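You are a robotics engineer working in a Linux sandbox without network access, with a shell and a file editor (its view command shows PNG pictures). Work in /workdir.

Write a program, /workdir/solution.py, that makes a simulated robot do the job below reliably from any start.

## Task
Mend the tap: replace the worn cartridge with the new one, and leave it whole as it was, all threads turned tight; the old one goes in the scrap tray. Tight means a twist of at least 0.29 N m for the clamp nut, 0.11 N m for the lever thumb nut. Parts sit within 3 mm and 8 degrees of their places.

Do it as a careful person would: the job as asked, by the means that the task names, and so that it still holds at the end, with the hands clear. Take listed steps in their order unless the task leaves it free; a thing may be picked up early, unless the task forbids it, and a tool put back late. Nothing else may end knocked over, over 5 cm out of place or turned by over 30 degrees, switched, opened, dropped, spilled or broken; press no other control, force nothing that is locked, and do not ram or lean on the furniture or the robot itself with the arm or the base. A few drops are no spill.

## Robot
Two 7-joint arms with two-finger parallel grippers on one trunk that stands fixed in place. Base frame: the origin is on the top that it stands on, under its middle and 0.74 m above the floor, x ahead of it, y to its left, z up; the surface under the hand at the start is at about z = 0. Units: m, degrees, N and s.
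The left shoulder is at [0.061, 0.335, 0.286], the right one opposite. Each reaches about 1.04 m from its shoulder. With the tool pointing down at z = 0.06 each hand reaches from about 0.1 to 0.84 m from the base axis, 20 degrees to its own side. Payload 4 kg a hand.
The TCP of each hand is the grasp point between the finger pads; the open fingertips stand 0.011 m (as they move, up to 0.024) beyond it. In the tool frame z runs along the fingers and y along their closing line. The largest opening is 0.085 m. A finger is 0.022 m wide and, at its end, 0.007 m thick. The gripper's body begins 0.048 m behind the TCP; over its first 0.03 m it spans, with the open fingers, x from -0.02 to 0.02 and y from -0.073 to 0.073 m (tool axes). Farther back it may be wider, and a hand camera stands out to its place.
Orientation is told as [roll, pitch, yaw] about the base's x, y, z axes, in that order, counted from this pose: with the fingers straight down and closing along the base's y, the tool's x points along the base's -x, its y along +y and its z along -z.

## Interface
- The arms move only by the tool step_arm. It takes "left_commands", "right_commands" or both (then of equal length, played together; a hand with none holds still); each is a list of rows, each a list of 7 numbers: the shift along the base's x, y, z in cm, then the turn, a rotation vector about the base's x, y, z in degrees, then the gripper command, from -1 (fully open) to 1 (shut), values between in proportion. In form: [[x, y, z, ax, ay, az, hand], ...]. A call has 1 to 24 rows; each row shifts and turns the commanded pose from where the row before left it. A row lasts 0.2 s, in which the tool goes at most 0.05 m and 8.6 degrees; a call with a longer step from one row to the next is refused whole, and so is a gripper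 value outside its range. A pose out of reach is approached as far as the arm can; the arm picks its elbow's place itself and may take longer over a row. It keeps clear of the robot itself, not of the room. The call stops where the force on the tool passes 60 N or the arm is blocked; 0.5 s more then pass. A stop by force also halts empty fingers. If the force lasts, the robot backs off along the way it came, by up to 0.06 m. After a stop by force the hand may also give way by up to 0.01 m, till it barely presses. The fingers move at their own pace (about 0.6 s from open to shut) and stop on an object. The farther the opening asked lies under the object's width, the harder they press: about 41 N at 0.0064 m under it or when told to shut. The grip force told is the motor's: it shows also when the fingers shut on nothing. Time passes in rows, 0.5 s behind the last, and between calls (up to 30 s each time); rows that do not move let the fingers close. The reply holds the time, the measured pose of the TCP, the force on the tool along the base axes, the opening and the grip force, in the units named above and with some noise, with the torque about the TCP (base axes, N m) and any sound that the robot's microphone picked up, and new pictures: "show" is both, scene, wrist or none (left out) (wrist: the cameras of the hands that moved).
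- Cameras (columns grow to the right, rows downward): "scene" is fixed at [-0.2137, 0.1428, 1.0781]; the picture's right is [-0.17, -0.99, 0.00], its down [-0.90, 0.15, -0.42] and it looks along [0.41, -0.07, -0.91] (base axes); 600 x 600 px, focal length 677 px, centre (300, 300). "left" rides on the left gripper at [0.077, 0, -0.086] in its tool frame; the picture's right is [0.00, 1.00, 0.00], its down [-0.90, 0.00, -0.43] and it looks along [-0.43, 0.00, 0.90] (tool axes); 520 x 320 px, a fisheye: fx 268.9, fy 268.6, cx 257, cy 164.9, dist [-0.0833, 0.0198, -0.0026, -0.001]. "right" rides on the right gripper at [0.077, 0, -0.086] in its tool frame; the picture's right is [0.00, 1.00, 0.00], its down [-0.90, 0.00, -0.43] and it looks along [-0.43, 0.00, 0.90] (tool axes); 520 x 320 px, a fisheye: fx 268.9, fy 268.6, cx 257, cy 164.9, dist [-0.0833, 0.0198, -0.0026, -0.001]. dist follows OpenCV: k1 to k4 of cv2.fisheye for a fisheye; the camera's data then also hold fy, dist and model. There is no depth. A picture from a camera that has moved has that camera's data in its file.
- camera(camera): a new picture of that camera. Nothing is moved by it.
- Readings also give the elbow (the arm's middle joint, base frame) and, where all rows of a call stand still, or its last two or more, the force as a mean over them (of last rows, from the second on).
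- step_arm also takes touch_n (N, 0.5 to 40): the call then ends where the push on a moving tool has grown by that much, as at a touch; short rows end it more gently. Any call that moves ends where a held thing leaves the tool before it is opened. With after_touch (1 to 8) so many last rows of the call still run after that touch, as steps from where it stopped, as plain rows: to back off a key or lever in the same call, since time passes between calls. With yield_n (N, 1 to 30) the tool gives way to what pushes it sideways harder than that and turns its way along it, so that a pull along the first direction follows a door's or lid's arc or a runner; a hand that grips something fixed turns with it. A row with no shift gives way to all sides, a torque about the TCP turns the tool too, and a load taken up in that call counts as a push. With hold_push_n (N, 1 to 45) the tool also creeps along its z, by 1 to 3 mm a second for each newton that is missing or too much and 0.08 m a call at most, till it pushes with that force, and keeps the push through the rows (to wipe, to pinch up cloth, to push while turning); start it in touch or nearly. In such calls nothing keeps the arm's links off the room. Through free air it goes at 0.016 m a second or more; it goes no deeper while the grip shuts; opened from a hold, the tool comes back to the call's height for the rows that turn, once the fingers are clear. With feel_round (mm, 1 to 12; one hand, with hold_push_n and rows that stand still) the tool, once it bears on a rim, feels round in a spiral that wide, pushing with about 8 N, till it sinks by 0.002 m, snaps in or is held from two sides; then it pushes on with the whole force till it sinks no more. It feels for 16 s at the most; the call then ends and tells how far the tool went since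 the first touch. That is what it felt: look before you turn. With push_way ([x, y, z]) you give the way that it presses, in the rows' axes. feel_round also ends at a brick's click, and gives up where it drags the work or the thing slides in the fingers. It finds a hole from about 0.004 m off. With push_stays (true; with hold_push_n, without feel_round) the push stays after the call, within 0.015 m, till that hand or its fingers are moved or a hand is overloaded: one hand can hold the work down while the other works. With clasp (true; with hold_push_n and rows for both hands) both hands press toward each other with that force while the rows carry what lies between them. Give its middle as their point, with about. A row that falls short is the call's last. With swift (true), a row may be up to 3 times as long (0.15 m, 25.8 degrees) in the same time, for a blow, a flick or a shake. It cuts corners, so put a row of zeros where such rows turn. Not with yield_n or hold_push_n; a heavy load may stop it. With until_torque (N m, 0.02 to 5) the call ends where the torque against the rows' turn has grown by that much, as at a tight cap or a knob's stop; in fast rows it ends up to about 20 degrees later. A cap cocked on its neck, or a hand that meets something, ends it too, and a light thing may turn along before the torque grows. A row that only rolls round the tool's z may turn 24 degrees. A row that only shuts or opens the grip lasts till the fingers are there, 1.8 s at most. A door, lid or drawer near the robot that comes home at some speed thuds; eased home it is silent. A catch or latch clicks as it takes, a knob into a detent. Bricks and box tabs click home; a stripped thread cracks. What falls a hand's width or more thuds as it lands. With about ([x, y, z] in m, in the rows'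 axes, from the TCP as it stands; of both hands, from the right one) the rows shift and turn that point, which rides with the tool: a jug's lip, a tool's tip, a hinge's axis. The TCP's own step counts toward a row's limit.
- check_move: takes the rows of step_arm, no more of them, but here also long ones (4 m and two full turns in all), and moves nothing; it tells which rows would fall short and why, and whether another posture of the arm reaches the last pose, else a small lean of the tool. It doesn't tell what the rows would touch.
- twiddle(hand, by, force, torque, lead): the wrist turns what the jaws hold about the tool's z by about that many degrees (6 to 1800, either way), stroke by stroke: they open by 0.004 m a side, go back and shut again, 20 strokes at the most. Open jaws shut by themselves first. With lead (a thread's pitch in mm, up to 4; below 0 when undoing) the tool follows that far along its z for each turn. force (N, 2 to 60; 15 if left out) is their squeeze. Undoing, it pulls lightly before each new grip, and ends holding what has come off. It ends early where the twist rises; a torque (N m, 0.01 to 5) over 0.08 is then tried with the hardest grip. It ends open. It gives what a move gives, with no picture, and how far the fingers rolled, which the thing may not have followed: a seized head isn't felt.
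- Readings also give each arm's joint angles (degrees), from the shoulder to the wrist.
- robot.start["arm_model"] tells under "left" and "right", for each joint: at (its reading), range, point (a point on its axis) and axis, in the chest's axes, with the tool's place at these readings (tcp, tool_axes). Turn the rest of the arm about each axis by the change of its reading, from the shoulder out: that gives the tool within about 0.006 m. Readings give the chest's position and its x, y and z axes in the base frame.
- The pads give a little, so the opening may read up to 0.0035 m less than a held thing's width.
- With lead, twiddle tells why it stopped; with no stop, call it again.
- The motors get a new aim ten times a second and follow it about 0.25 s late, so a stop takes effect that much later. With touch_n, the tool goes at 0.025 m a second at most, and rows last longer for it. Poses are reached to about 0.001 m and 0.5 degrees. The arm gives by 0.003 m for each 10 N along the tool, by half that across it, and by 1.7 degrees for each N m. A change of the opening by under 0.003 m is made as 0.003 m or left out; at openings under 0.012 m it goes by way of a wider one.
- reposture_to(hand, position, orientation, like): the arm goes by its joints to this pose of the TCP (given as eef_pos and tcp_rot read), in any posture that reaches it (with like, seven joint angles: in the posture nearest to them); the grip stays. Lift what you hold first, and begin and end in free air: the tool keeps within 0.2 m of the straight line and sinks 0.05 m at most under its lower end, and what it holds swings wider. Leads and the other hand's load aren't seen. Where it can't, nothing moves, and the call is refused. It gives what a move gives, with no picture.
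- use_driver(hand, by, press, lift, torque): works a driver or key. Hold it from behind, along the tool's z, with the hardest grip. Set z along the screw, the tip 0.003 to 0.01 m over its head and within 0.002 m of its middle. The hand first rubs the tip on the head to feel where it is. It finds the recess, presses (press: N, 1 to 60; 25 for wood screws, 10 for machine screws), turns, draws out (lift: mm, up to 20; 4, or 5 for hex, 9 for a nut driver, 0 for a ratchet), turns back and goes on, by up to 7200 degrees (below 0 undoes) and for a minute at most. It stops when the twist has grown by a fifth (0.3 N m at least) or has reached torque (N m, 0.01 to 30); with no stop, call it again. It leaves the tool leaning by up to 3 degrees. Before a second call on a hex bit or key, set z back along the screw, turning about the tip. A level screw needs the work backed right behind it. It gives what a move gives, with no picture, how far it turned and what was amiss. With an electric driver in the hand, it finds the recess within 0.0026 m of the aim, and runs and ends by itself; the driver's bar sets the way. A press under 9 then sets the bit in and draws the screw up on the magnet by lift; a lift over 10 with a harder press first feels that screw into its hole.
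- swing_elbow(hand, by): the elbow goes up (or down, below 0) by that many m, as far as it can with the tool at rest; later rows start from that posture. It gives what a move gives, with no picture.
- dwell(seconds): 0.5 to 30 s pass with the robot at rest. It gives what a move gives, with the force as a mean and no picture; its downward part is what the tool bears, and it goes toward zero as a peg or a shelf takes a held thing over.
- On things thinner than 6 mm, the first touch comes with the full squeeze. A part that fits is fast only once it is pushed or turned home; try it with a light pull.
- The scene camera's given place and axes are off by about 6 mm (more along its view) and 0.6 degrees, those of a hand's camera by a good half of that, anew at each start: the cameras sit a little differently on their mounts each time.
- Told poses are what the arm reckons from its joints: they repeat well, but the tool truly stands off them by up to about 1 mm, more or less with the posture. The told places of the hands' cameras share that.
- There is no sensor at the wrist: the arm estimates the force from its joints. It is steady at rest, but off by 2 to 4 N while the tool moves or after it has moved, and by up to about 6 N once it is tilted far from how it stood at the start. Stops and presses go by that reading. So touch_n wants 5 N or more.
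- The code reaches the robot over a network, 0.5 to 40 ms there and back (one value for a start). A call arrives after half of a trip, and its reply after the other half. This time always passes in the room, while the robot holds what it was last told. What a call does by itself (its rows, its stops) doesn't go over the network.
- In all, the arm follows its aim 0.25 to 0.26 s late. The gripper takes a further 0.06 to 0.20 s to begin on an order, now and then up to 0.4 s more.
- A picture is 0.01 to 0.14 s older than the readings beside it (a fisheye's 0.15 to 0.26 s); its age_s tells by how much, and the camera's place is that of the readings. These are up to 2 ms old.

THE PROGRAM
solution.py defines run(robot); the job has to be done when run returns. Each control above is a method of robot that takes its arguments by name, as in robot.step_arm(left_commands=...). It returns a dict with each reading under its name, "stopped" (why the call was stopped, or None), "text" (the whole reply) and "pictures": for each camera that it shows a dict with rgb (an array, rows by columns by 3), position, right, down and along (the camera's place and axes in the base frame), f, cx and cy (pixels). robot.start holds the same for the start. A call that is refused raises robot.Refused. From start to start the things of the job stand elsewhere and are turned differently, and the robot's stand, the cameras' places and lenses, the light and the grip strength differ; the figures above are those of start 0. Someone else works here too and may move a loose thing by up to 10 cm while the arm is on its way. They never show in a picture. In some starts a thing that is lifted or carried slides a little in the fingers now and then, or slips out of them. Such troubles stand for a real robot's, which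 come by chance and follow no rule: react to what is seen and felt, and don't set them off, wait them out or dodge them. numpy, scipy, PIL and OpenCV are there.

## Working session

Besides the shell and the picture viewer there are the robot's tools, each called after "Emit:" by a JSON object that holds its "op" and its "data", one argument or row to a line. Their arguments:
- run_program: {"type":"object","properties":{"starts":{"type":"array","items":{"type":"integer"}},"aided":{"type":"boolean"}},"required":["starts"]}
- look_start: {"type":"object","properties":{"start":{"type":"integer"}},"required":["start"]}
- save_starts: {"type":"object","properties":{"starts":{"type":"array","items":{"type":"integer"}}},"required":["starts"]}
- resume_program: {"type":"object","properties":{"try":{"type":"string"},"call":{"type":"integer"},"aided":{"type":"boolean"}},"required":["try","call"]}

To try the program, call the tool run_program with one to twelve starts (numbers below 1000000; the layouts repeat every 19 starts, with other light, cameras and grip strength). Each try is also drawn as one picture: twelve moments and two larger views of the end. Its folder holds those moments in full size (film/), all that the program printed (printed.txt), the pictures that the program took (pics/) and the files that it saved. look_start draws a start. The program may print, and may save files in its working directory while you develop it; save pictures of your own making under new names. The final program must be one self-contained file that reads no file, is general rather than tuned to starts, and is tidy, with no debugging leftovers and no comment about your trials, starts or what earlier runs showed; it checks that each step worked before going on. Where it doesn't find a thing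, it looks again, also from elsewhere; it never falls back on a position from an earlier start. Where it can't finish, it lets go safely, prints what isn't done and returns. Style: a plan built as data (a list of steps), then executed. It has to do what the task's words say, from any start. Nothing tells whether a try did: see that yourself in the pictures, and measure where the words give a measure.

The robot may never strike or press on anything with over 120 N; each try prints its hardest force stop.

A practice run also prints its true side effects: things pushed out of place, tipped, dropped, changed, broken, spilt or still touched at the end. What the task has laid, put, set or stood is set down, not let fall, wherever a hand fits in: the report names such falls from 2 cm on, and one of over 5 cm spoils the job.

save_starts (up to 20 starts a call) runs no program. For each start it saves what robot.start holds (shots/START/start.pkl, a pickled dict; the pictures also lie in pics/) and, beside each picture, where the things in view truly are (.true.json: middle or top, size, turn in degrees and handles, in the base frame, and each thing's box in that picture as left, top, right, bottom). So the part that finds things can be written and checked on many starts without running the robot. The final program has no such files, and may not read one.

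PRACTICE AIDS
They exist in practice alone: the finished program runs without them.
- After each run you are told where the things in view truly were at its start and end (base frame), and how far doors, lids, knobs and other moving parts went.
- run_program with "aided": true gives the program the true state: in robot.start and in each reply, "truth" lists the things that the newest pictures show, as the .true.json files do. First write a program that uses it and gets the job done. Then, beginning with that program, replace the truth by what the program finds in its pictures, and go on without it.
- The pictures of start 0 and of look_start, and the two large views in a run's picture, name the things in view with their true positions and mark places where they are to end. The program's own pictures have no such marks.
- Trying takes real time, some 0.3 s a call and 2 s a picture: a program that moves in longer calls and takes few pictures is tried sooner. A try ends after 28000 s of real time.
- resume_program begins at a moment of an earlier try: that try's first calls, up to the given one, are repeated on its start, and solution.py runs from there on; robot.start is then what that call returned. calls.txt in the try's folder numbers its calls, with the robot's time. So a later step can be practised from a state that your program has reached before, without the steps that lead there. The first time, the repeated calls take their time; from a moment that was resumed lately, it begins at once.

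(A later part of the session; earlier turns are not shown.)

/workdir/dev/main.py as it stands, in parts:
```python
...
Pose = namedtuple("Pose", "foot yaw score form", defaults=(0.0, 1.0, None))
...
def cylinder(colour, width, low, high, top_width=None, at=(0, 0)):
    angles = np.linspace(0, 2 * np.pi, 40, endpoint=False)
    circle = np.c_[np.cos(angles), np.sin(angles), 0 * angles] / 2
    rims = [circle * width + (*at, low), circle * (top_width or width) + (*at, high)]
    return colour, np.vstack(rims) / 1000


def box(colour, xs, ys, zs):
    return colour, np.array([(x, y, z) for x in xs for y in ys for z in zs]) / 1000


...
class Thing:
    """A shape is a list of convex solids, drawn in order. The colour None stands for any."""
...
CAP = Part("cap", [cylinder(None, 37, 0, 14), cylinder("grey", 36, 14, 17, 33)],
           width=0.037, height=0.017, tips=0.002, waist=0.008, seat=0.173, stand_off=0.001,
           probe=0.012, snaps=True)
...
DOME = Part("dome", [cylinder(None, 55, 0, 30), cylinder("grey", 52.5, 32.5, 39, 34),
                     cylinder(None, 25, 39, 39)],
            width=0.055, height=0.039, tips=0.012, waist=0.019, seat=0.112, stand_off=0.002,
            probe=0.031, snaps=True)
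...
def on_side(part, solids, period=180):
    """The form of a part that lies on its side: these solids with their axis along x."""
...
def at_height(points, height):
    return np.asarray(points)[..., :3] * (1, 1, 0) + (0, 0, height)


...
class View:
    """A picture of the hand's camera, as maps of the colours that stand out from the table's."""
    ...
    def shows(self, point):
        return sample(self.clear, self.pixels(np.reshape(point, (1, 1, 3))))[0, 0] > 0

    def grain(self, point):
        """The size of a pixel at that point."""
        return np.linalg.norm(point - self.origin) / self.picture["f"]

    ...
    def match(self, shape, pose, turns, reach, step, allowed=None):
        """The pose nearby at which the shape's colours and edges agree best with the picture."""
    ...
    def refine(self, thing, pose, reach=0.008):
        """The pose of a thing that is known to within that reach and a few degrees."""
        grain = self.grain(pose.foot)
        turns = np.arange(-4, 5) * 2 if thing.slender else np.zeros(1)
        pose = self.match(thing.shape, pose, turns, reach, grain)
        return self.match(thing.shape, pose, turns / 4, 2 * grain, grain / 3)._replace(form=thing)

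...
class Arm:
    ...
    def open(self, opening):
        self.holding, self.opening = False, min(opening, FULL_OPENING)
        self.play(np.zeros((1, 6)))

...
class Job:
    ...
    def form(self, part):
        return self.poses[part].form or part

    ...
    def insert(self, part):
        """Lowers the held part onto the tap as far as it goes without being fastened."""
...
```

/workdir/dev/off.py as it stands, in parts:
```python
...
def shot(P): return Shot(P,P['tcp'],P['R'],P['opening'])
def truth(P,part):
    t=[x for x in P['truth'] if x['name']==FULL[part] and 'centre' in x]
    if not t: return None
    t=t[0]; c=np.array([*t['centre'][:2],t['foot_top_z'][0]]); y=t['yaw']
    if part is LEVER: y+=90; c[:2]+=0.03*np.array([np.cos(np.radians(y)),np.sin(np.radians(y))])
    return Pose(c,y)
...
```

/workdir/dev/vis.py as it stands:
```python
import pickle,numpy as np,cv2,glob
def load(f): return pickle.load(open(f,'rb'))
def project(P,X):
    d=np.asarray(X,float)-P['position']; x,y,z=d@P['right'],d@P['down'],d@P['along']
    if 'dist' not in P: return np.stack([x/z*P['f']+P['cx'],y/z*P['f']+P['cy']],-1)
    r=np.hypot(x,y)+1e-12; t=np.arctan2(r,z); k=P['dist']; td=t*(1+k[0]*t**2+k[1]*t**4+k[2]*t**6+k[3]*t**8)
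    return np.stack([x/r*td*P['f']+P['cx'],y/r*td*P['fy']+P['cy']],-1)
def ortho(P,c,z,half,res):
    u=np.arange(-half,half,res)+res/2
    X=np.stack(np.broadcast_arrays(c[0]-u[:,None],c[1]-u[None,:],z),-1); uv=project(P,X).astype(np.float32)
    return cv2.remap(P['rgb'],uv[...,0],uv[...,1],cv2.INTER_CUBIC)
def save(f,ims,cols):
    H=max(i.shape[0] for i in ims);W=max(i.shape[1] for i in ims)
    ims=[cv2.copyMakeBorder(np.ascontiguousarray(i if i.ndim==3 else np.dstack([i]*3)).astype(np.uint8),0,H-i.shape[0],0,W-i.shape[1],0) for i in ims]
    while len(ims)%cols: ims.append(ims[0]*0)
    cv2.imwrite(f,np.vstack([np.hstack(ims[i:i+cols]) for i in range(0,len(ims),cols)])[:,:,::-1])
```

View /workdir/dev/a.png

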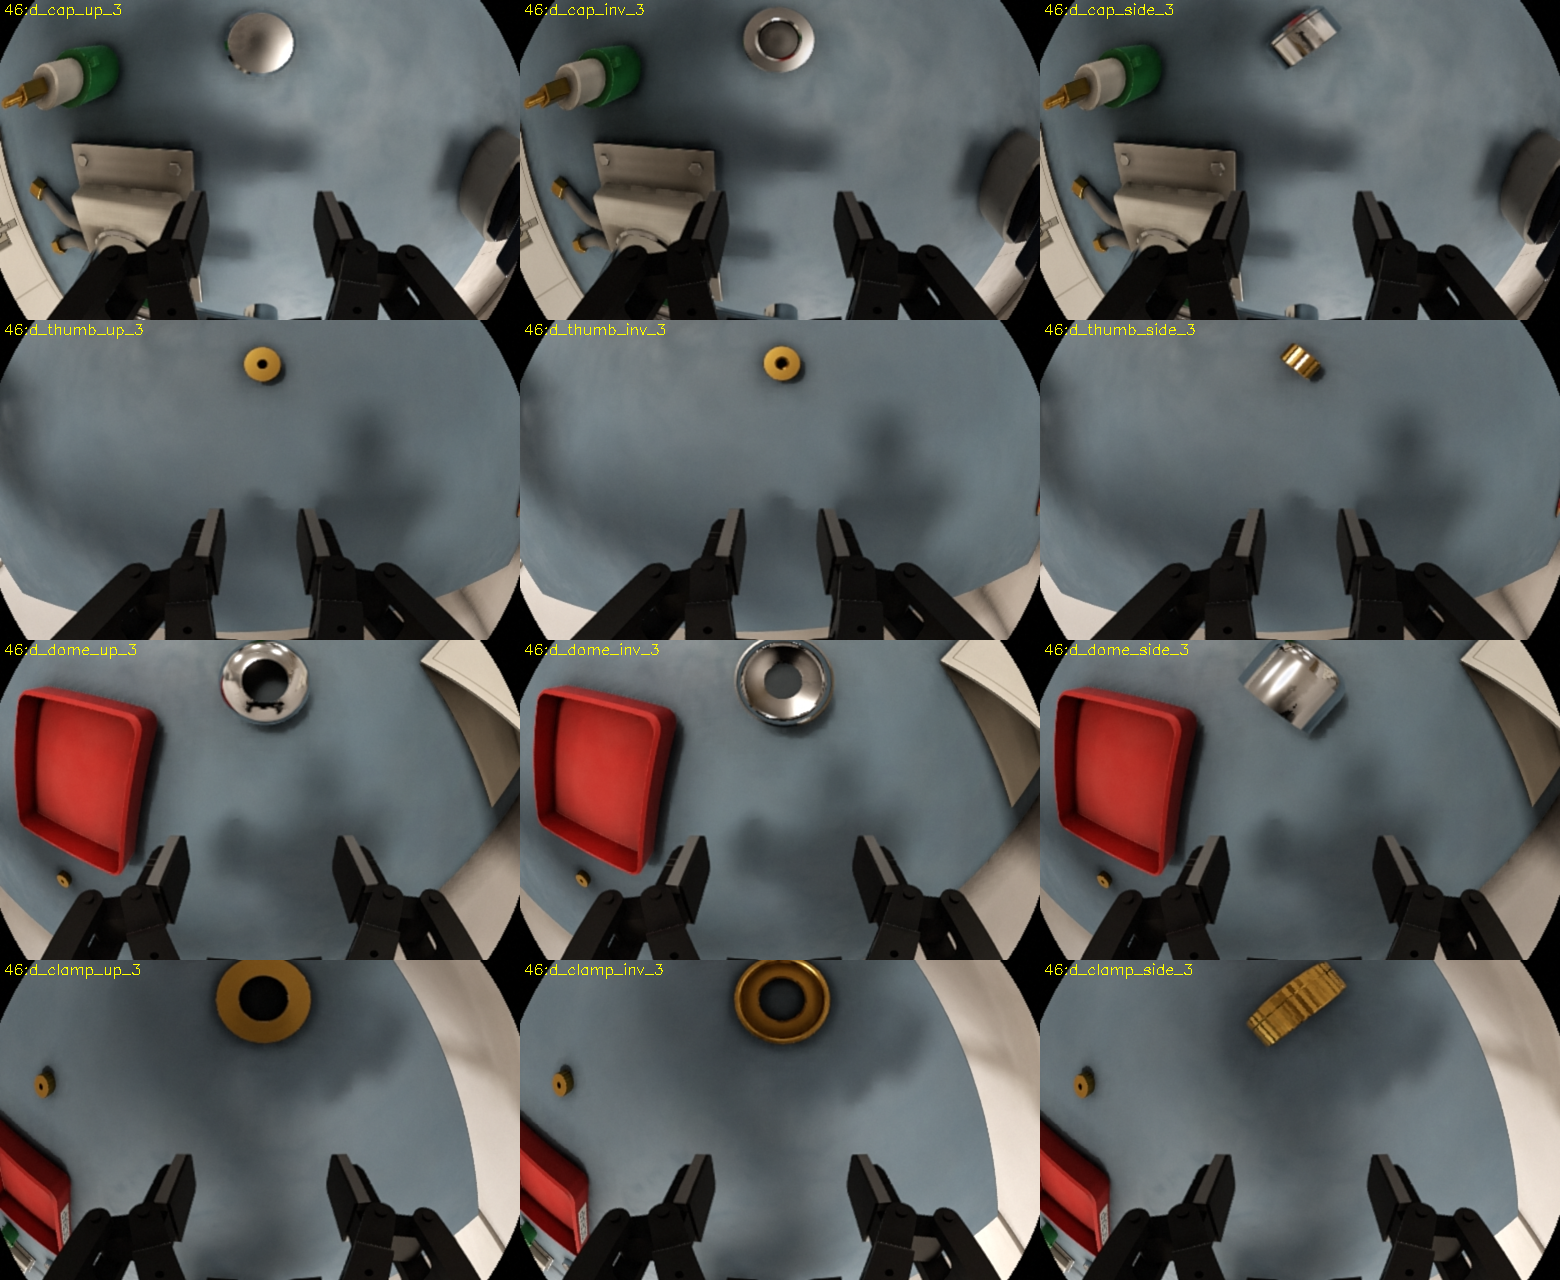

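```bash
cd /workdir; cat > dev/sc.py <<'E'
import sys,glob,re,collections,numpy as np
D=collections.defaultdict(list)
for f in glob.glob(sys.argv[1]+'/log.txt'):
    last=''
    for l in open(f):
        if l[0].isdigit() and 'check' not in l: last=l
        m=re.match(r'   NOTE (\D+) (\d\.\d+)',l)
        if m:
            z=float(last.split(' p ')[1].split()[2]); D[m[1],'hi' if z>240 else 'lo'].append(float(m[2]))
for k in sorted(D): print(k,len(D[k]),np.percentile(D[k],[0,10,50,100]).round(2))
E
python dev/sc.py 'runs/031_*'; for d in runs/031_start{40,45,47,48,51} runs/032_start39; do echo $d; grep -n -B3 -A1 'left the tool' $d/log.txt | cut -c1-135 | head -6; done
```

```text
('cap', 'hi') 8 [0.73 0.74 0.78 0.82]
('cap', 'lo') 16 [0.72 0.76 0.77 0.8 ]
('clamp nut', 'hi') 12 [0.86 0.87 0.88 0.89]
('clamp nut', 'lo') 22 [0.84 0.85 0.86 0.88]
('dome', 'hi') 10 [0.69 0.74 0.78 0.84]
('dome', 'lo') 30 [0.64 0.69 0.74 0.77]
('lever', 'hi') 31 [0.36 0.36 0.65 0.87]
('lever', 'lo') 29 [0.47 0.55 0.87 0.9 ]
('new cartridge', 'hi') 25 [0.55 0.57 0.64 0.72]
('new cartridge', 'lo') 52 [0.63 0.68 0.74 0.77]
('scrap tray', 'hi') 24 [0.57 0.72 0.79 0.85]
('stop ring', 'hi') 10 [0.64 0.65 0.79 0.82]
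('stop ring', 'lo') 20 [0.82 0.82 0.83 0.85]
('tap', 'hi') 12 [0.65 0.68 0.71 0.78]
('thumb nut', 'hi') 14 [0.72 0.81 0.83 0.85]
('thumb nut', 'lo') 26 [0.79 0.81 0.84 0.87]
runs/031_start40
257-   NOTE new cartridge 0.72 [211.9  87.3   0. ] 90.0 err [-1.1 -1.7  0. ] 1.0 tilt 0 
258-246 pick<fetch<fit t441 p 211.1 87.8 65.2 r 0.0 0.0 -109.7 F -1 1 0 T 0.21 o 44.4 g0 q7 -16 ey -0.11 
259-247 open<grip<pick t442 p 212.1 87.5 65.4 r 0.1 0.0 -109.7 F -1 0 0 T 0.17 o 24.1 g41 q7 -16 ey -0.11 
260:248 rise<travel<insert t443 p 211.8 87.5 185.4 r 0.0 0.1 -109.7 F -1 2 0 T -0.04 o 0.0 g30 q7 -11 ey -0.18 ['stopped in row 4 (righ
261-249 rise<travel<insert t445 p 211.7 87.4 185.3 r 0.0 0.0 -109.7 F -2 2 0 T -0.02 o 0.0 g30 q7 -11 ey -0.18 
runs/031_start45
496-   NOTE thumb nut 0.85 [329.8  79.8   0. ] -15.0 err [-0.2 -1.2  0. ] -0.0 tilt 0 
497-472 pick<fetch<fit t809 p 329.6 79.9 27.2 r -0.1 0.1 -104.7 F -0 2 0 T 0.03 o 39.9 g0 q7 19 ey -0.09 
498-473 open<grip<pick t810 p 329.6 79.9 27.4 r -0.1 0.1 -104.7 F -0 3 0 T 0.03 o 19.2 g38 q7 19 ey -0.09 
499:474 rise<travel<insert t812 p 330.4 80.3 175.8 r -0.1 0.2 -104.8 F -2 2 1 T -0.03 o 0.0 g30 q7 20 ey -0.15 ['stopped in row 5 (righ
500-475 rise<travel<insert t814 p 330.3 80.3 175.7 r -0.1 0.1 -104.7 F -2 1 1 T 0.01 o 0.0 g30 q7 20 ey -0.15 
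runs/031_start47
441-421 lower<touch_top<snap_home t769 p 173.9 231.1 174.6 r 0.2 0.0 -89.8 F 0 -1 1 T 0.14 o 30.8 g0 q7 0 ey -0.07 ["stopped in row 10 
442-422 lower<touch_top<snap_home t770 p 174.0 231.3 174.6 r 0.2 0.0 -89.8 F 0 -1 1 T 0.14 o 30.8 g0 q7 0 ey -0.07 ["stopped in row 3 (
443-423 rest<touch_top<snap_home t772 p 173.9 231.1 172.9 r 0.5 0.5 -89.9 F -2 -15 40 T 0.21 o 30.4 g10 q7 -0 ey -0.07 ['heard: snap']
444:424 touch_top<snap_home<fit t773 p 174.5 230.6 177.5 r -0.6 -0.1 -89.9 F -1 -0 -1 T 0.07 o 31.2 g0 q7 1 ey -0.07 ['stopped in row 1
445-425 touch_top<snap_home<fit t775 p 174.2 230.9 177.8 r -0.5 0.0 -89.9 F -1 -0 0 T 0.03 o 31.2 g0 q7 1 ey -0.07 
--
runs/031_start48
402-383 lower<touch_top<snap_home t650 p 324.2 230.9 174.7 r 0.0 -0.2 -89.8 F -2 0 2 T -0.05 o 30.8 g0 q7 16 ey -0.07 ["stopped in row 
403-384 lower<touch_top<snap_home t652 p 324.3 231.0 174.7 r 0.0 -0.2 -89.8 F -2 -0 2 T -0.02 o 30.8 g0 q7 16 ey -0.07 ["stopped in row
404-385 rest<touch_top<snap_home t654 p 324.5 230.6 172.9 r 0.2 0.7 -89.8 F -8 -14 41 T -0.12 o 30.4 g10 q7 16 ey -0.07 ['heard: snap']
405:386 touch_top<snap_home<fit t654 p 324.3 230.2 175.7 r -0.2 0.2 -89.8 F -2 1 2 T 0.04 o 31.2 g0 q7 16 ey -0.07 ['stopped in row 1 (
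406-387 touch_top<snap_home<fit t656 p 324.4 230.2 175.7 r -0.1 0.3 -89.8 F -2 1 2 T 0.10 o 31.2 g0 q7 16 ey -0.07 
--
runs/031_start51
257-245 pick<fetch<fit t418 p 249.1 55.3 66.0 r 0.2 0.0 -116.1 F 1 -0 1 T 0.07 o 44.5 g0 q7 -10 ey -0.13 
258-246 open<grip<pick t420 p 249.0 54.8 66.8 r 0.1 0.2 -116.1 F 1 -0 2 T -0.14 o 24.0 g41 q7 -10 ey -0.13 
259-247 rise<travel<insert t422 p 248.8 55.4 249.6 r 0.1 0.2 -116.1 F 1 -0 0 T -0.05 o 24.0 g41 q7 -5 ey -0.22 
260:248 travel<insert<fit t424 p 261.1 139.2 249.2 r 0.1 -0.2 -154.4 F 1 -1 0 T 0.04 o 0.0 g30 q7 -44 ey -0.14 ['heard: thud', 'stopped
261-249 travel<insert<fit t426 p 261.1 139.3 249.1 r 0.1 -0.2 -154.4 F 1 -1 1 T 0.03 o 0.0 g30 q7 -44 ey -0.14 
runs/032_start39
21-17 open<grip<lift_off t66 p 274.7 181.5 197.7 r -0.1 0.2 -90.1 F 1 1 -1 T -0.04 o 36.7 g41 q7 23 ey -0.09 
22-18 lift_off<exercise t67 p 273.7 181.8 218.4 r -0.1 0.2 -90.1 F 0 3 -1 T -0.18 o 36.7 g41 q7 23 ey -0.10 ['heard: pop']
23-19 rise<lift_off<exercise t68 p 273.7 181.1 249.9 r -0.1 0.2 -90.1 F -1 3 -3 T -0.04 o 36.7 g41 q7 23 ey -0.10 
24:21 travel<set_down<exercise t70 p 342.1 -107.5 249.5 r -0.4 0.1 -90.0 F 1 2 -1 T -0.03 o 0.0 g33 q7 53 ey -0.28 ['heard: thud', 'sto
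25-22 travel<set_down<exercise t72 p 342.0 -107.5 249.5 r -0.3 0.1 -90.0 F 0 2 -1 T -0.05 o 0.0 g33 q7 53 ey -0.28 
--
```

```bash
cd /workdir; grep -h 'left the tool' runs/031_start51/log.txt | head -1 | cut -c100-; grep -n -A6 '## clamp' runs/032_start39/log.txt | head -3 | cut -c1-150; awk '/## clamp/{f=1} f&&/lift_off<exercise|rise<lift_off/' runs/032_start39/log.txt | tail -5 | cut -c1-260; for s in 47 48; do grep -B2 -A12 -m1 'SETBACK the part slipped' runs/031_start$s/log.txt | cut -c1-125; done
```

```text
y -0.14 ['heard: thud', 'stopped in row 6 (right hand): the held thing left the tool; the commanded pose is now the measured one']
343:## clamp nut
344-362 travel<reach_for<lift_off t602 p 273.5 179.4 250.3 r -0.2 -0.1 -90.2 F -3 0 0 T -0.03 o 69.8 g0 q7 -12 ey -0.12 
345-363 reach_for<lift_off<exercise t603 p 273.8 179.6 166.7 r -0.1 -0.2 -90.2 F -0 3 -0 T 0.07 o 69.8 g0 q7 -16 ey -0.12 
410 unscrew<lift_off<exercise t673 p 275.1 180.8 148.4 r 0.2 0.2 -75.2 F -2 1 -2 T -0.10 o 49.5 g40 q7 5 ey -0.12 
412 lift_off<exercise t675 p 274.6 180.5 172.8 r 0.2 0.4 -75.3 F -1 2 -1 T -0.09 o 23.8 g33 q7 7 ey -0.13 ['stopped in row 5 (right hand): the held thing left the tool; the commanded pose is now the measured one']
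413 lift_off<exercise t677 p 274.6 180.4 172.8 r 0.2 0.3 -75.3 F -2 2 -1 T -0.06 o 23.8 g41 q7 7 ey -0.13 
414 lift_off<exercise t678 p 274.5 180.4 172.8 r 0.2 0.3 -75.3 F -2 1 1 T -0.07 o 23.8 g40 q7 7 ey -0.13 
415 rise<lift_off<exercise t679 p 273.7 179.7 249.3 r 0.3 -0.2 -75.0 F 0 1 -10 T 0.02 o 23.8 g41 q7 11 ey -0.13 
449 travel<insert<fit t807 p 381.6 -16.9 250.0 r 0.1 -0.5 -112.8 F 1 -1 -0 T 0.07 o 0.0 g18 q7 19 ey -0.23 ['heard: thud', 's
450 travel<insert<fit t809 p 381.6 -16.8 250.1 r 0.1 -0.4 -112.8 F 1 -0 -0 T -0.02 o 0.0 g34 q7 19 ey -0.24 
   SETBACK the part slipped out of the fingers
451 open<release<let_go t810 p 381.6 -16.8 250.1 r 0.1 -0.4 -112.8 F 1 -0 -0 T -0.03 o 55.2 g0 q7 19 ey -0.24 
453 travel<locate<fetch t815 p 382.0 -17.2 250.4 r 0.1 -0.2 107.0 F -0 0 0 T -0.03 o 60.1 g0 q7 -110 ey -0.20 
454 rest<shoot<look t816 p 381.8 -17.2 250.1 r 0.1 -0.2 107.1 F -0 0 0 T 0.02 o 60.1 g0 q7 -109 ey -0.20 
   NOTE lever 0.58 [408.6  12.    0. ] 225.5 err [-0.2  0.2  0. ] 0.5 tilt 0 MOVED
456 travel<pick<fetch t818 p 408.2 12.4 250.2 r -0.1 0.2 85.5 F -0 -0 0 T 0.10 o 60.1 g0 q7 -129 ey -0.16 
457 pick<fetch<fit t820 p 407.8 12.1 76.4 r -0.1 0.2 85.6 F 0 -1 -0 T 0.22 o 60.1 g0 q7 -123 ey -0.10 
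458 lower<pick<fetch t822 p 408.1 12.3 46.5 r -0.3 0.1 85.7 F -1 -0 1 T 0.26 o 60.1 g0 q7 -122 ey -0.09 
459 rest<shoot<look t823 p 408.3 12.4 46.6 r -0.2 0.1 85.7 F -0 -1 1 T 0.24 o 60.1 g0 q7 -122 ey -0.09 
   NOTE lever 0.49 [409.6  11.4   0. ] 226.0 err [ 0.8 -0.4  0. ] 1.0 tilt 0 
460 pick<fetch<fit t824 p 409.8 11.6 46.9 r 0.1 -0.2 85.2 F 0 0 1 T 0.09 o 60.1 g0 q7 -122 ey -0.09 
461 lower<pick<fetch t826 p 409.8 10.9 25.9 r 0.0 -0.3 85.2 F 0 0 2 T 0.23 o 60.1 g0 q7 -121 ey -0.08 
462 rest<shoot<look t827 p 409.7 10.9 25.9 r 0.1 -0.3 85.2 F 0 -0 2 T 0.21 o 60.1 g0 q7 -121 ey -0.08 
410 rise<travel<insert t685 p 411.1 90.8 166.1 r 0.1 -0.2 -90.3 F -1 0 -0 T -0.13 o 0.0 g33 q7 28 ey -0.17 ['stopped in row 4
411 rise<travel<insert t687 p 411.2 90.9 165.9 r 0.1 -0.3 -90.3 F -2 -0 -0 T -0.07 o 0.0 g33 q7 28 ey -0.17 
   SETBACK the part slipped out of the fingers
412 open<release<let_go t688 p 411.2 90.9 165.9 r 0.1 -0.3 -90.3 F -2 -0 -0 T -0.08 o 55.0 g0 q7 28 ey -0.17 
413 rise<let_go t689 p 410.6 91.2 250.1 r 0.1 -0.2 -90.3 F -2 0 0 T 0.03 o 55.0 g0 q7 29 ey -0.18 
415 travel<locate<fetch t691 p 411.0 90.7 250.1 r -0.3 0.1 -90.8 F -1 -1 1 T -0.06 o 59.7 g0 q7 29 ey -0.18 
416 rest<shoot<look t692 p 411.0 90.7 250.0 r -0.3 0.1 -90.8 F -1 -1 1 T -0.09 o 59.7 g0 q7 29 ey -0.18 
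   NOTE lever 0.71 [456.4  98.9   0. ] 56.0 err [29.9 51.6  0. ] 177.0 tilt 180 MOVED
418 travel<pick<fetch t694 p 456.1 99.3 249.9 r 0.2 0.2 -104.1 F -2 1 1 T 0.05 o 59.7 g0 q7 21 ey -0.16 
419 pick<fetch<fit t696 p 456.5 99.3 76.6 r 0.3 0.2 -104.1 F -3 0 1 T 0.06 o 59.7 g0 q7 18 ey -0.13 
420 lower<pick<fetch t698 p 456.4 98.1 45.6 r 0.3 0.2 -104.0 F -1 -3 1 T 0.14 o 59.7 g0 q7 17 ey -0.12 
421 rest<shoot<look t699 p 456.3 98.4 46.1 r 0.3 0.2 -104.0 F -1 -3 1 T 0.14 o 59.7 g0 q7 17 ey -0.12 
423 rise<travel<locate t702 p 455.7 98.9 250.8 r 0.2 0.0 -104.0 F -2 -0 2 T 0.19 o 59.7 g0 q7 21 ey -0.16 
424 travel<locate<fetch t703 p 456.5 99.8 250.4 r 0.2 0.0 -104.0 F -2 -1 2 T 0.15 o 59.7 g0 q7 21 ey -0.16 
425 rest<shoot<look t704 p 456.6 99.8 250.3 r 0.2 0.0 -104.0 F -2 -1 2 T 0.15 o 59.7 g0 q7 21 ey -0.16 
```

```bash
cd /workdir; grep -c . runs/032_*/log.txt; grep -h 'blocked' runs/032_*/log.txt | cut -c1-230 | head -5; for s in 43 44; do grep -h -E '^[0-9]+ (tumble|travel<set_down|raise_elbow)' runs/032_start$s/log.txt | sed -E 's/ F .* q7/ q7/' | cut -c1-105 | head -26; echo; done
```

```text
runs/032_start39/log.txt:405
runs/032_start43/log.txt:356
runs/032_start44/log.txt:433
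runs/032_start46/log.txt:575
373 tumble<exercise t620 p 349.1 -153.0 39.2 r 0.4 45.3 -89.2 F -1 -0 1 T -0.13 o 48.8 g0 q7 78 ey -0.60 ['the right upper arm leant on something, up to 89 N', 'stopped in row 7 (right hand): the arm was blocked (upper arm on some
   SETBACK the arm was stopped (stopped in row 7 (right hand): the arm was blocked (upper arm on something outside); the commanded pose is now the measured one)
374 rise<let_go t622 p 345.0 -135.6 51.4 r 0.0 45.7 -88.5 F -2 -1 2 T -0.21 o 48.8 g0 q7 76 ey -0.59 ['the right upper arm leant on something, up to 40 N', 'stopped in row 2 (right hand): the arm was blocked (upper arm on somethin
   SETBACK the arm was stopped (stopped in row 2 (right hand): the arm was blocked (upper arm on something outside); the commanded pose is now the measured one)
21 travel<set_down<exercise t71 p 439.9 -180.4 249.6 r 0.1 -0.2 -90.0 q7 71 ey -0.28 
26 tumble<exercise t81 p 440.3 -179.6 39.9 r 0.2 -0.3 -90.0 q7 74 ey -0.23 
27 tumble<exercise t83 p 440.0 -193.0 39.1 r 0.5 49.9 -89.7 q7 126 ey -0.60 
30 tumble<exercise t88 p 439.8 -193.1 51.3 r 0.3 49.9 -89.8 q7 125 ey -0.59 
31 tumble<exercise t91 p 440.1 -163.0 51.3 r 0.1 -40.2 -90.1 q7 44 ey -0.04 
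50 tumble<exercise t114 p 440.0 -163.2 47.4 r 0.0 -39.7 -89.8 q7 49 ey -0.02 
51 tumble<exercise t117 p 440.3 -193.2 43.9 r 0.3 50.3 -89.7 q7 136 ey -0.57 
54 tumble<exercise t121 p 439.6 -193.3 48.8 r 0.2 50.1 -89.8 q7 136 ey -0.57 
55 tumble<exercise t124 p 440.5 -168.3 43.1 r -0.2 -40.0 -89.7 q7 50 ey -0.02 
74 tumble<exercise t150 p 440.3 -168.7 40.5 r 0.0 -39.9 -90.3 q7 54 ey -0.00 
75 tumble<exercise t152 p 440.9 -192.4 40.4 r -0.2 49.8 -89.9 q7 145 ey -0.54 
78 tumble<exercise t157 p 439.7 -191.7 51.8 r 0.1 50.2 -89.9 q7 146 ey -0.54 
79 tumble<exercise t160 p 440.5 -163.2 52.9 r 0.2 -40.0 -90.2 q7 52 ey -0.01 
83 tumble<exercise t166 p 439.9 -164.3 48.5 r 0.0 -40.0 -90.1 q7 52 ey -0.01 
84 tumble<exercise t169 p 440.1 -193.7 45.0 r -0.4 50.1 -90.2 q7 142 ey -0.55 
87 tumble<exercise t173 p 440.2 -193.1 49.1 r -0.5 50.0 -90.3 q7 142 ey -0.55 
88 tumble<exercise t176 p 440.6 -168.2 44.3 r -0.1 -40.2 -90.0 q7 52 ey -0.01 
185 raise_elbow<travel<set_down t315 p 324.0 229.2 249.3 r 0.1 0.1 -74.9 q7 36 ey -0.07 ['right hand out 
186 travel<set_down<exercise t320 p 340.0 -190.8 249.7 r -0.3 0.0 134.9 q7 -69 ey -0.31 
191 tumble<exercise t329 p 340.1 -190.4 42.5 r -0.2 0.1 134.7 q7 -51 ey -0.21 
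192 tumble<exercise t333 p 330.6 -181.0 41.5 r -0.4 50.0 134.5 q7 -135 ey 0.03 
195 tumble<exercise t337 p 330.2 -180.5 46.1 r -0.4 49.8 134.6 q7 -135 ey 0.02 
196 tumble<exercise t340 p 354.9 -205.1 45.3 r 0.1 -40.0 134.7 q7 -40 ey -0.45 
215 tumble<exercise t364 p 354.6 -204.8 40.7 r -0.1 -39.7 134.7 q7 -50 ey -0.49 
216 tumble<exercise t368 p 327.5 -177.5 40.3 r -0.4 50.3 134.5 q7 -142 ey 0.02 
219 tumble<exercise t372 p 327.6 -177.7 45.3 r -0.4 50.3 134.6 q7 -142 ey 0.02 

21 travel<set_down<exercise t71 p 240.3 30.4 249.7 r 0.0 0.2 135.2 q7 -98 ey -0.20 
26 tumble<exercise t81 p 239.7 30.8 40.4 r 0.1 0.2 135.4 q7 -84 ey -0.08 
27 tumble<exercise t84 p 231.1 39.9 40.4 r 0.2 49.9 135.3 q7 -142 ey 0.03 
30 tumble<exercise t88 p 231.2 38.9 51.0 r 0.3 49.9 135.4 q7 -142 ey 0.03 
31 tumble<exercise t91 p 252.7 17.8 51.9 r -0.4 -39.8 135.5 q7 -65 ey -0.31 
50 tumble<exercise t115 p 251.6 17.2 46.1 r -0.2 -40.0 135.1 q7 -90 ey -0.35 
51 tumble<exercise t118 p 230.2 39.4 44.7 r -0.3 49.8 134.8 q7 -154 ey 0.03 
54 tumble<exercise t122 p 230.0 39.6 49.1 r 0.2 49.9 135.2 q7 -153 ey 0.03 
55 tumble<exercise t125 p 248.7 21.7 44.4 r -0.5 -40.2 135.5 q7 -87 ey -0.35 
74 tumble<exercise t149 p 248.1 22.5 39.6 r 0.0 -40.0 135.0 q7 -94 ey -0.35 
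75 tumble<exercise t152 p 231.6 39.6 39.8 r 0.0 49.9 134.7 q7 -156 ey 0.03 
78 tumble<exercise t156 p 231.5 39.0 50.9 r 0.0 49.8 134.7 q7 -155 ey 0.03 
79 tumble<exercise t159 p 250.9 19.4 50.9 r 0.4 -40.3 135.0 q7 -90 ey -0.35 
83 tumble<exercise t165 p 250.9 19.4 47.9 r 0.4 -40.1 135.0 q7 -90 ey -0.35 
84 tumble<exercise t168 p 229.7 41.1 43.9 r 0.3 49.9 135.0 q7 -153 ey 0.03 
87 tumble<exercise t172 p 230.0 40.6 49.4 r 0.5 49.8 135.1 q7 -153 ey 0.03 
88 tumble<exercise t175 p 248.2 23.2 43.0 r 0.1 -40.0 135.1 q7 -89 ey -0.34 
185 raise_elbow<travel<set_down t319 p 225.4 230.3 249.4 r 0.1 -0.1 -75.0 q7 28 ey -0.07 ['right hand out
186 travel<set_down<exercise t324 p 189.3 0.5 249.5 r 0.1 0.3 135.2 q7 -109 ey -0.25 
191 tumble<exercise t334 p 189.4 0.2 43.1 r 0.0 0.2 135.2 q7 -95 ey -0.10 
192 tumble<exercise t337 p 179.5 10.2 41.0 r -0.2 50.0 134.8 q7 -153 ey 0.02 
195 tumble<exercise t341 p 179.5 10.1 45.9 r 0.2 50.0 135.2 q7 -154 ey 0.02 
196 tumble<exercise t344 p 203.7 -13.8 44.8 r -0.1 -39.9 135.3 q7 -84 ey -0.35 
215 tumble<exercise t369 p 204.6 -13.9 40.8 r -0.1 -40.1 134.6 q7 -94 ey -0.37 
216 tumble<exercise t372 p 176.5 13.4 40.5 r -0.1 49.6 134.8 q7 -158 ey 0.02 
219 tumble<exercise t376 p 176.9 13.1 44.9 r -0.2 49.6 134.8 q7 -158 ey 0.02 
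```

```bash
cd /workdir; cat > dev/t8.py <<'E'
import sys; sys.path.insert(0,'dev')
from off import *
for nm,part in (('cap',CAP),('dome',DOME)):
    data={}
    for st in ('side','up','inv'):
        data[st]=[]
        for f in sorted(glob.glob(f'runs/032_*/d_{nm}_{st}_*.pkl')):
            P=load(f); v=View(shot(P),P['mount']); t=truth(P,part) or Pose(P['foot']); c=at_height(t.foot,0)
            if v.shows(c): data[st].append((v,c))
    W,H=part.width*1000,part.height*1000
    def ev(name,form):
        out=[]
        for st in data:
            r=[]
            for v,c in data[st]:
                p=v.match(form.shape,Pose(c),np.arange(0,180,10) if form.slender else [0],0.012,v.grain(c)); p=v.refine(form,p)
                r.append((p.score,1000*np.linalg.norm(p.foot-c)))
            r=np.array(r); out.append(f"{st} {r[:,0].min():.2f}/{r[:,0].mean():.2f}/{r[:,0].max():.2f} e{r[:,1].mean():.1f}/{r[:,1].max():.0f}")
        print(nm,name,' | '.join(out))
    ev('upright',part)
    if part is DOME: ev('inv',Thing('x',[cylinder(None,55,9,39),cylinder("grey",54,39,39),cylinder(None,25,2,2)]))
    for k in (1,.85,.75):
        for h0,h1 in ((0,H),(0,H*.85)):
            ev(f'cyl{k} {h1:.0f}',on_side(part,[cylinder(None,W,0,H),cylinder('grey',W*k,h0,h1)]))
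    for k,z in ((.75,.33),(.8,.2),(.85,.26)):
        f=on_side(part,[cylinder(None,W,0,H)]); f.shape.append(box('grey',(-H/2,H/2),(-W*k/2,W*k/2),(W/2+z*W,W/2+z*W))); ev(f'box{k} {z}',f)
E
python dev/t8.py
```

```text
cap upright side 0.36/0.44/0.52 e3.7/9 | up 0.35/0.69/0.85 e1.3/3 | inv 0.39/0.70/0.81 e1.0/2
cap cyl1 17 side 0.43/0.54/0.65 e1.5/4 | up 0.20/0.44/0.63 e4.9/10 | inv 0.23/0.45/0.65 e3.1/7
cap cyl1 14 side 0.51/0.58/0.68 e2.2/4 | up 0.21/0.45/0.63 e4.4/10 | inv 0.21/0.44/0.59 e3.0/8
cap cyl0.85 17 side 0.55/0.63/0.73 e2.3/4 | up 0.22/0.45/0.71 e5.9/12 | inv 0.22/0.41/0.59 e4.4/10
cap cyl0.85 14 side 0.57/0.68/0.75 e3.1/5 | up 0.24/0.49/0.66 e5.8/13 | inv 0.25/0.46/0.62 e6.0/14
cap cyl0.75 17 side 0.54/0.67/0.75 e2.2/4 | up 0.25/0.40/0.57 e7.7/14 | inv 0.25/0.43/0.62 e6.5/8
cap cyl0.75 14 side 0.66/0.72/0.82 e3.0/6 | up 0.28/0.51/0.62 e6.0/14 | inv 0.28/0.49/0.66 e6.7/14
cap box0.75 0.33 side 0.67/0.73/0.80 e1.5/3 | up 0.22/0.49/0.63 e5.5/13 | inv 0.24/0.44/0.57 e4.3/13
cap box0.8 0.2 side 0.64/0.71/0.76 e2.1/4 | up 0.21/0.48/0.62 e5.0/11 | inv 0.20/0.43/0.57 e4.3/10
cap box0.85 0.26 side 0.62/0.67/0.74 e2.0/4 | up 0.21/0.47/0.60 e5.8/12 | inv 0.22/0.45/0.60 e4.3/13
dome upright side 0.42/0.46/0.50 e5.7/12 | up 0.73/0.77/0.81 e1.2/3 | inv 0.40/0.50/0.58 e3.0/5
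dome inv side 0.37/0.44/0.50 e4.3/8 | up 0.44/0.55/0.61 e3.5/7 | inv 0.65/0.69/0.75 e1.4/3
dome cyl1 39 side 0.49/0.54/0.59 e3.3/7 | up 0.46/0.51/0.57 e4.1/7 | inv 0.46/0.50/0.54 e2.5/5
dome cyl1 33 side 0.57/0.61/0.68 e3.5/8 | up 0.50/0.53/0.58 e3.7/5 | inv 0.46/0.50/0.54 e3.4/7
dome cyl0.85 39 side 0.58/0.64/0.70 e4.6/11 | up 0.49/0.60/0.69 e2.9/6 | inv 0.49/0.54/0.57 e2.6/5
dome cyl0.85 33 side 0.61/0.71/0.80 e5.1/10 | up 0.58/0.64/0.69 e2.7/5 | inv 0.51/0.56/0.63 e3.5/6
dome cyl0.75 39 side 0.64/0.72/0.79 e4.4/9 | up 0.46/0.60/0.70 e2.9/4 | inv 0.46/0.53/0.60 e3.9/8
dome cyl0.75 33 side 0.69/0.78/0.84 e4.5/9 | up 0.58/0.64/0.69 e3.3/5 | inv 0.45/0.52/0.61 e5.3/8
dome box0.75 0.33 side 0.61/0.72/0.78 e2.7/5 | up 0.45/0.57/0.64 e2.6/7 | inv 0.43/0.48/0.52 e3.3/7
dome box0.8 0.2 side 0.65/0.72/0.78 e3.9/6 | up 0.46/0.58/0.65 e2.9/7 | inv 0.31/0.49/0.56 e2.5/6
dome box0.85 0.26 side 0.59/0.66/0.73 e3.9/6 | up 0.47/0.55/0.62 e3.1/6 | inv 0.43/0.49/0.53 e3.5/8
```

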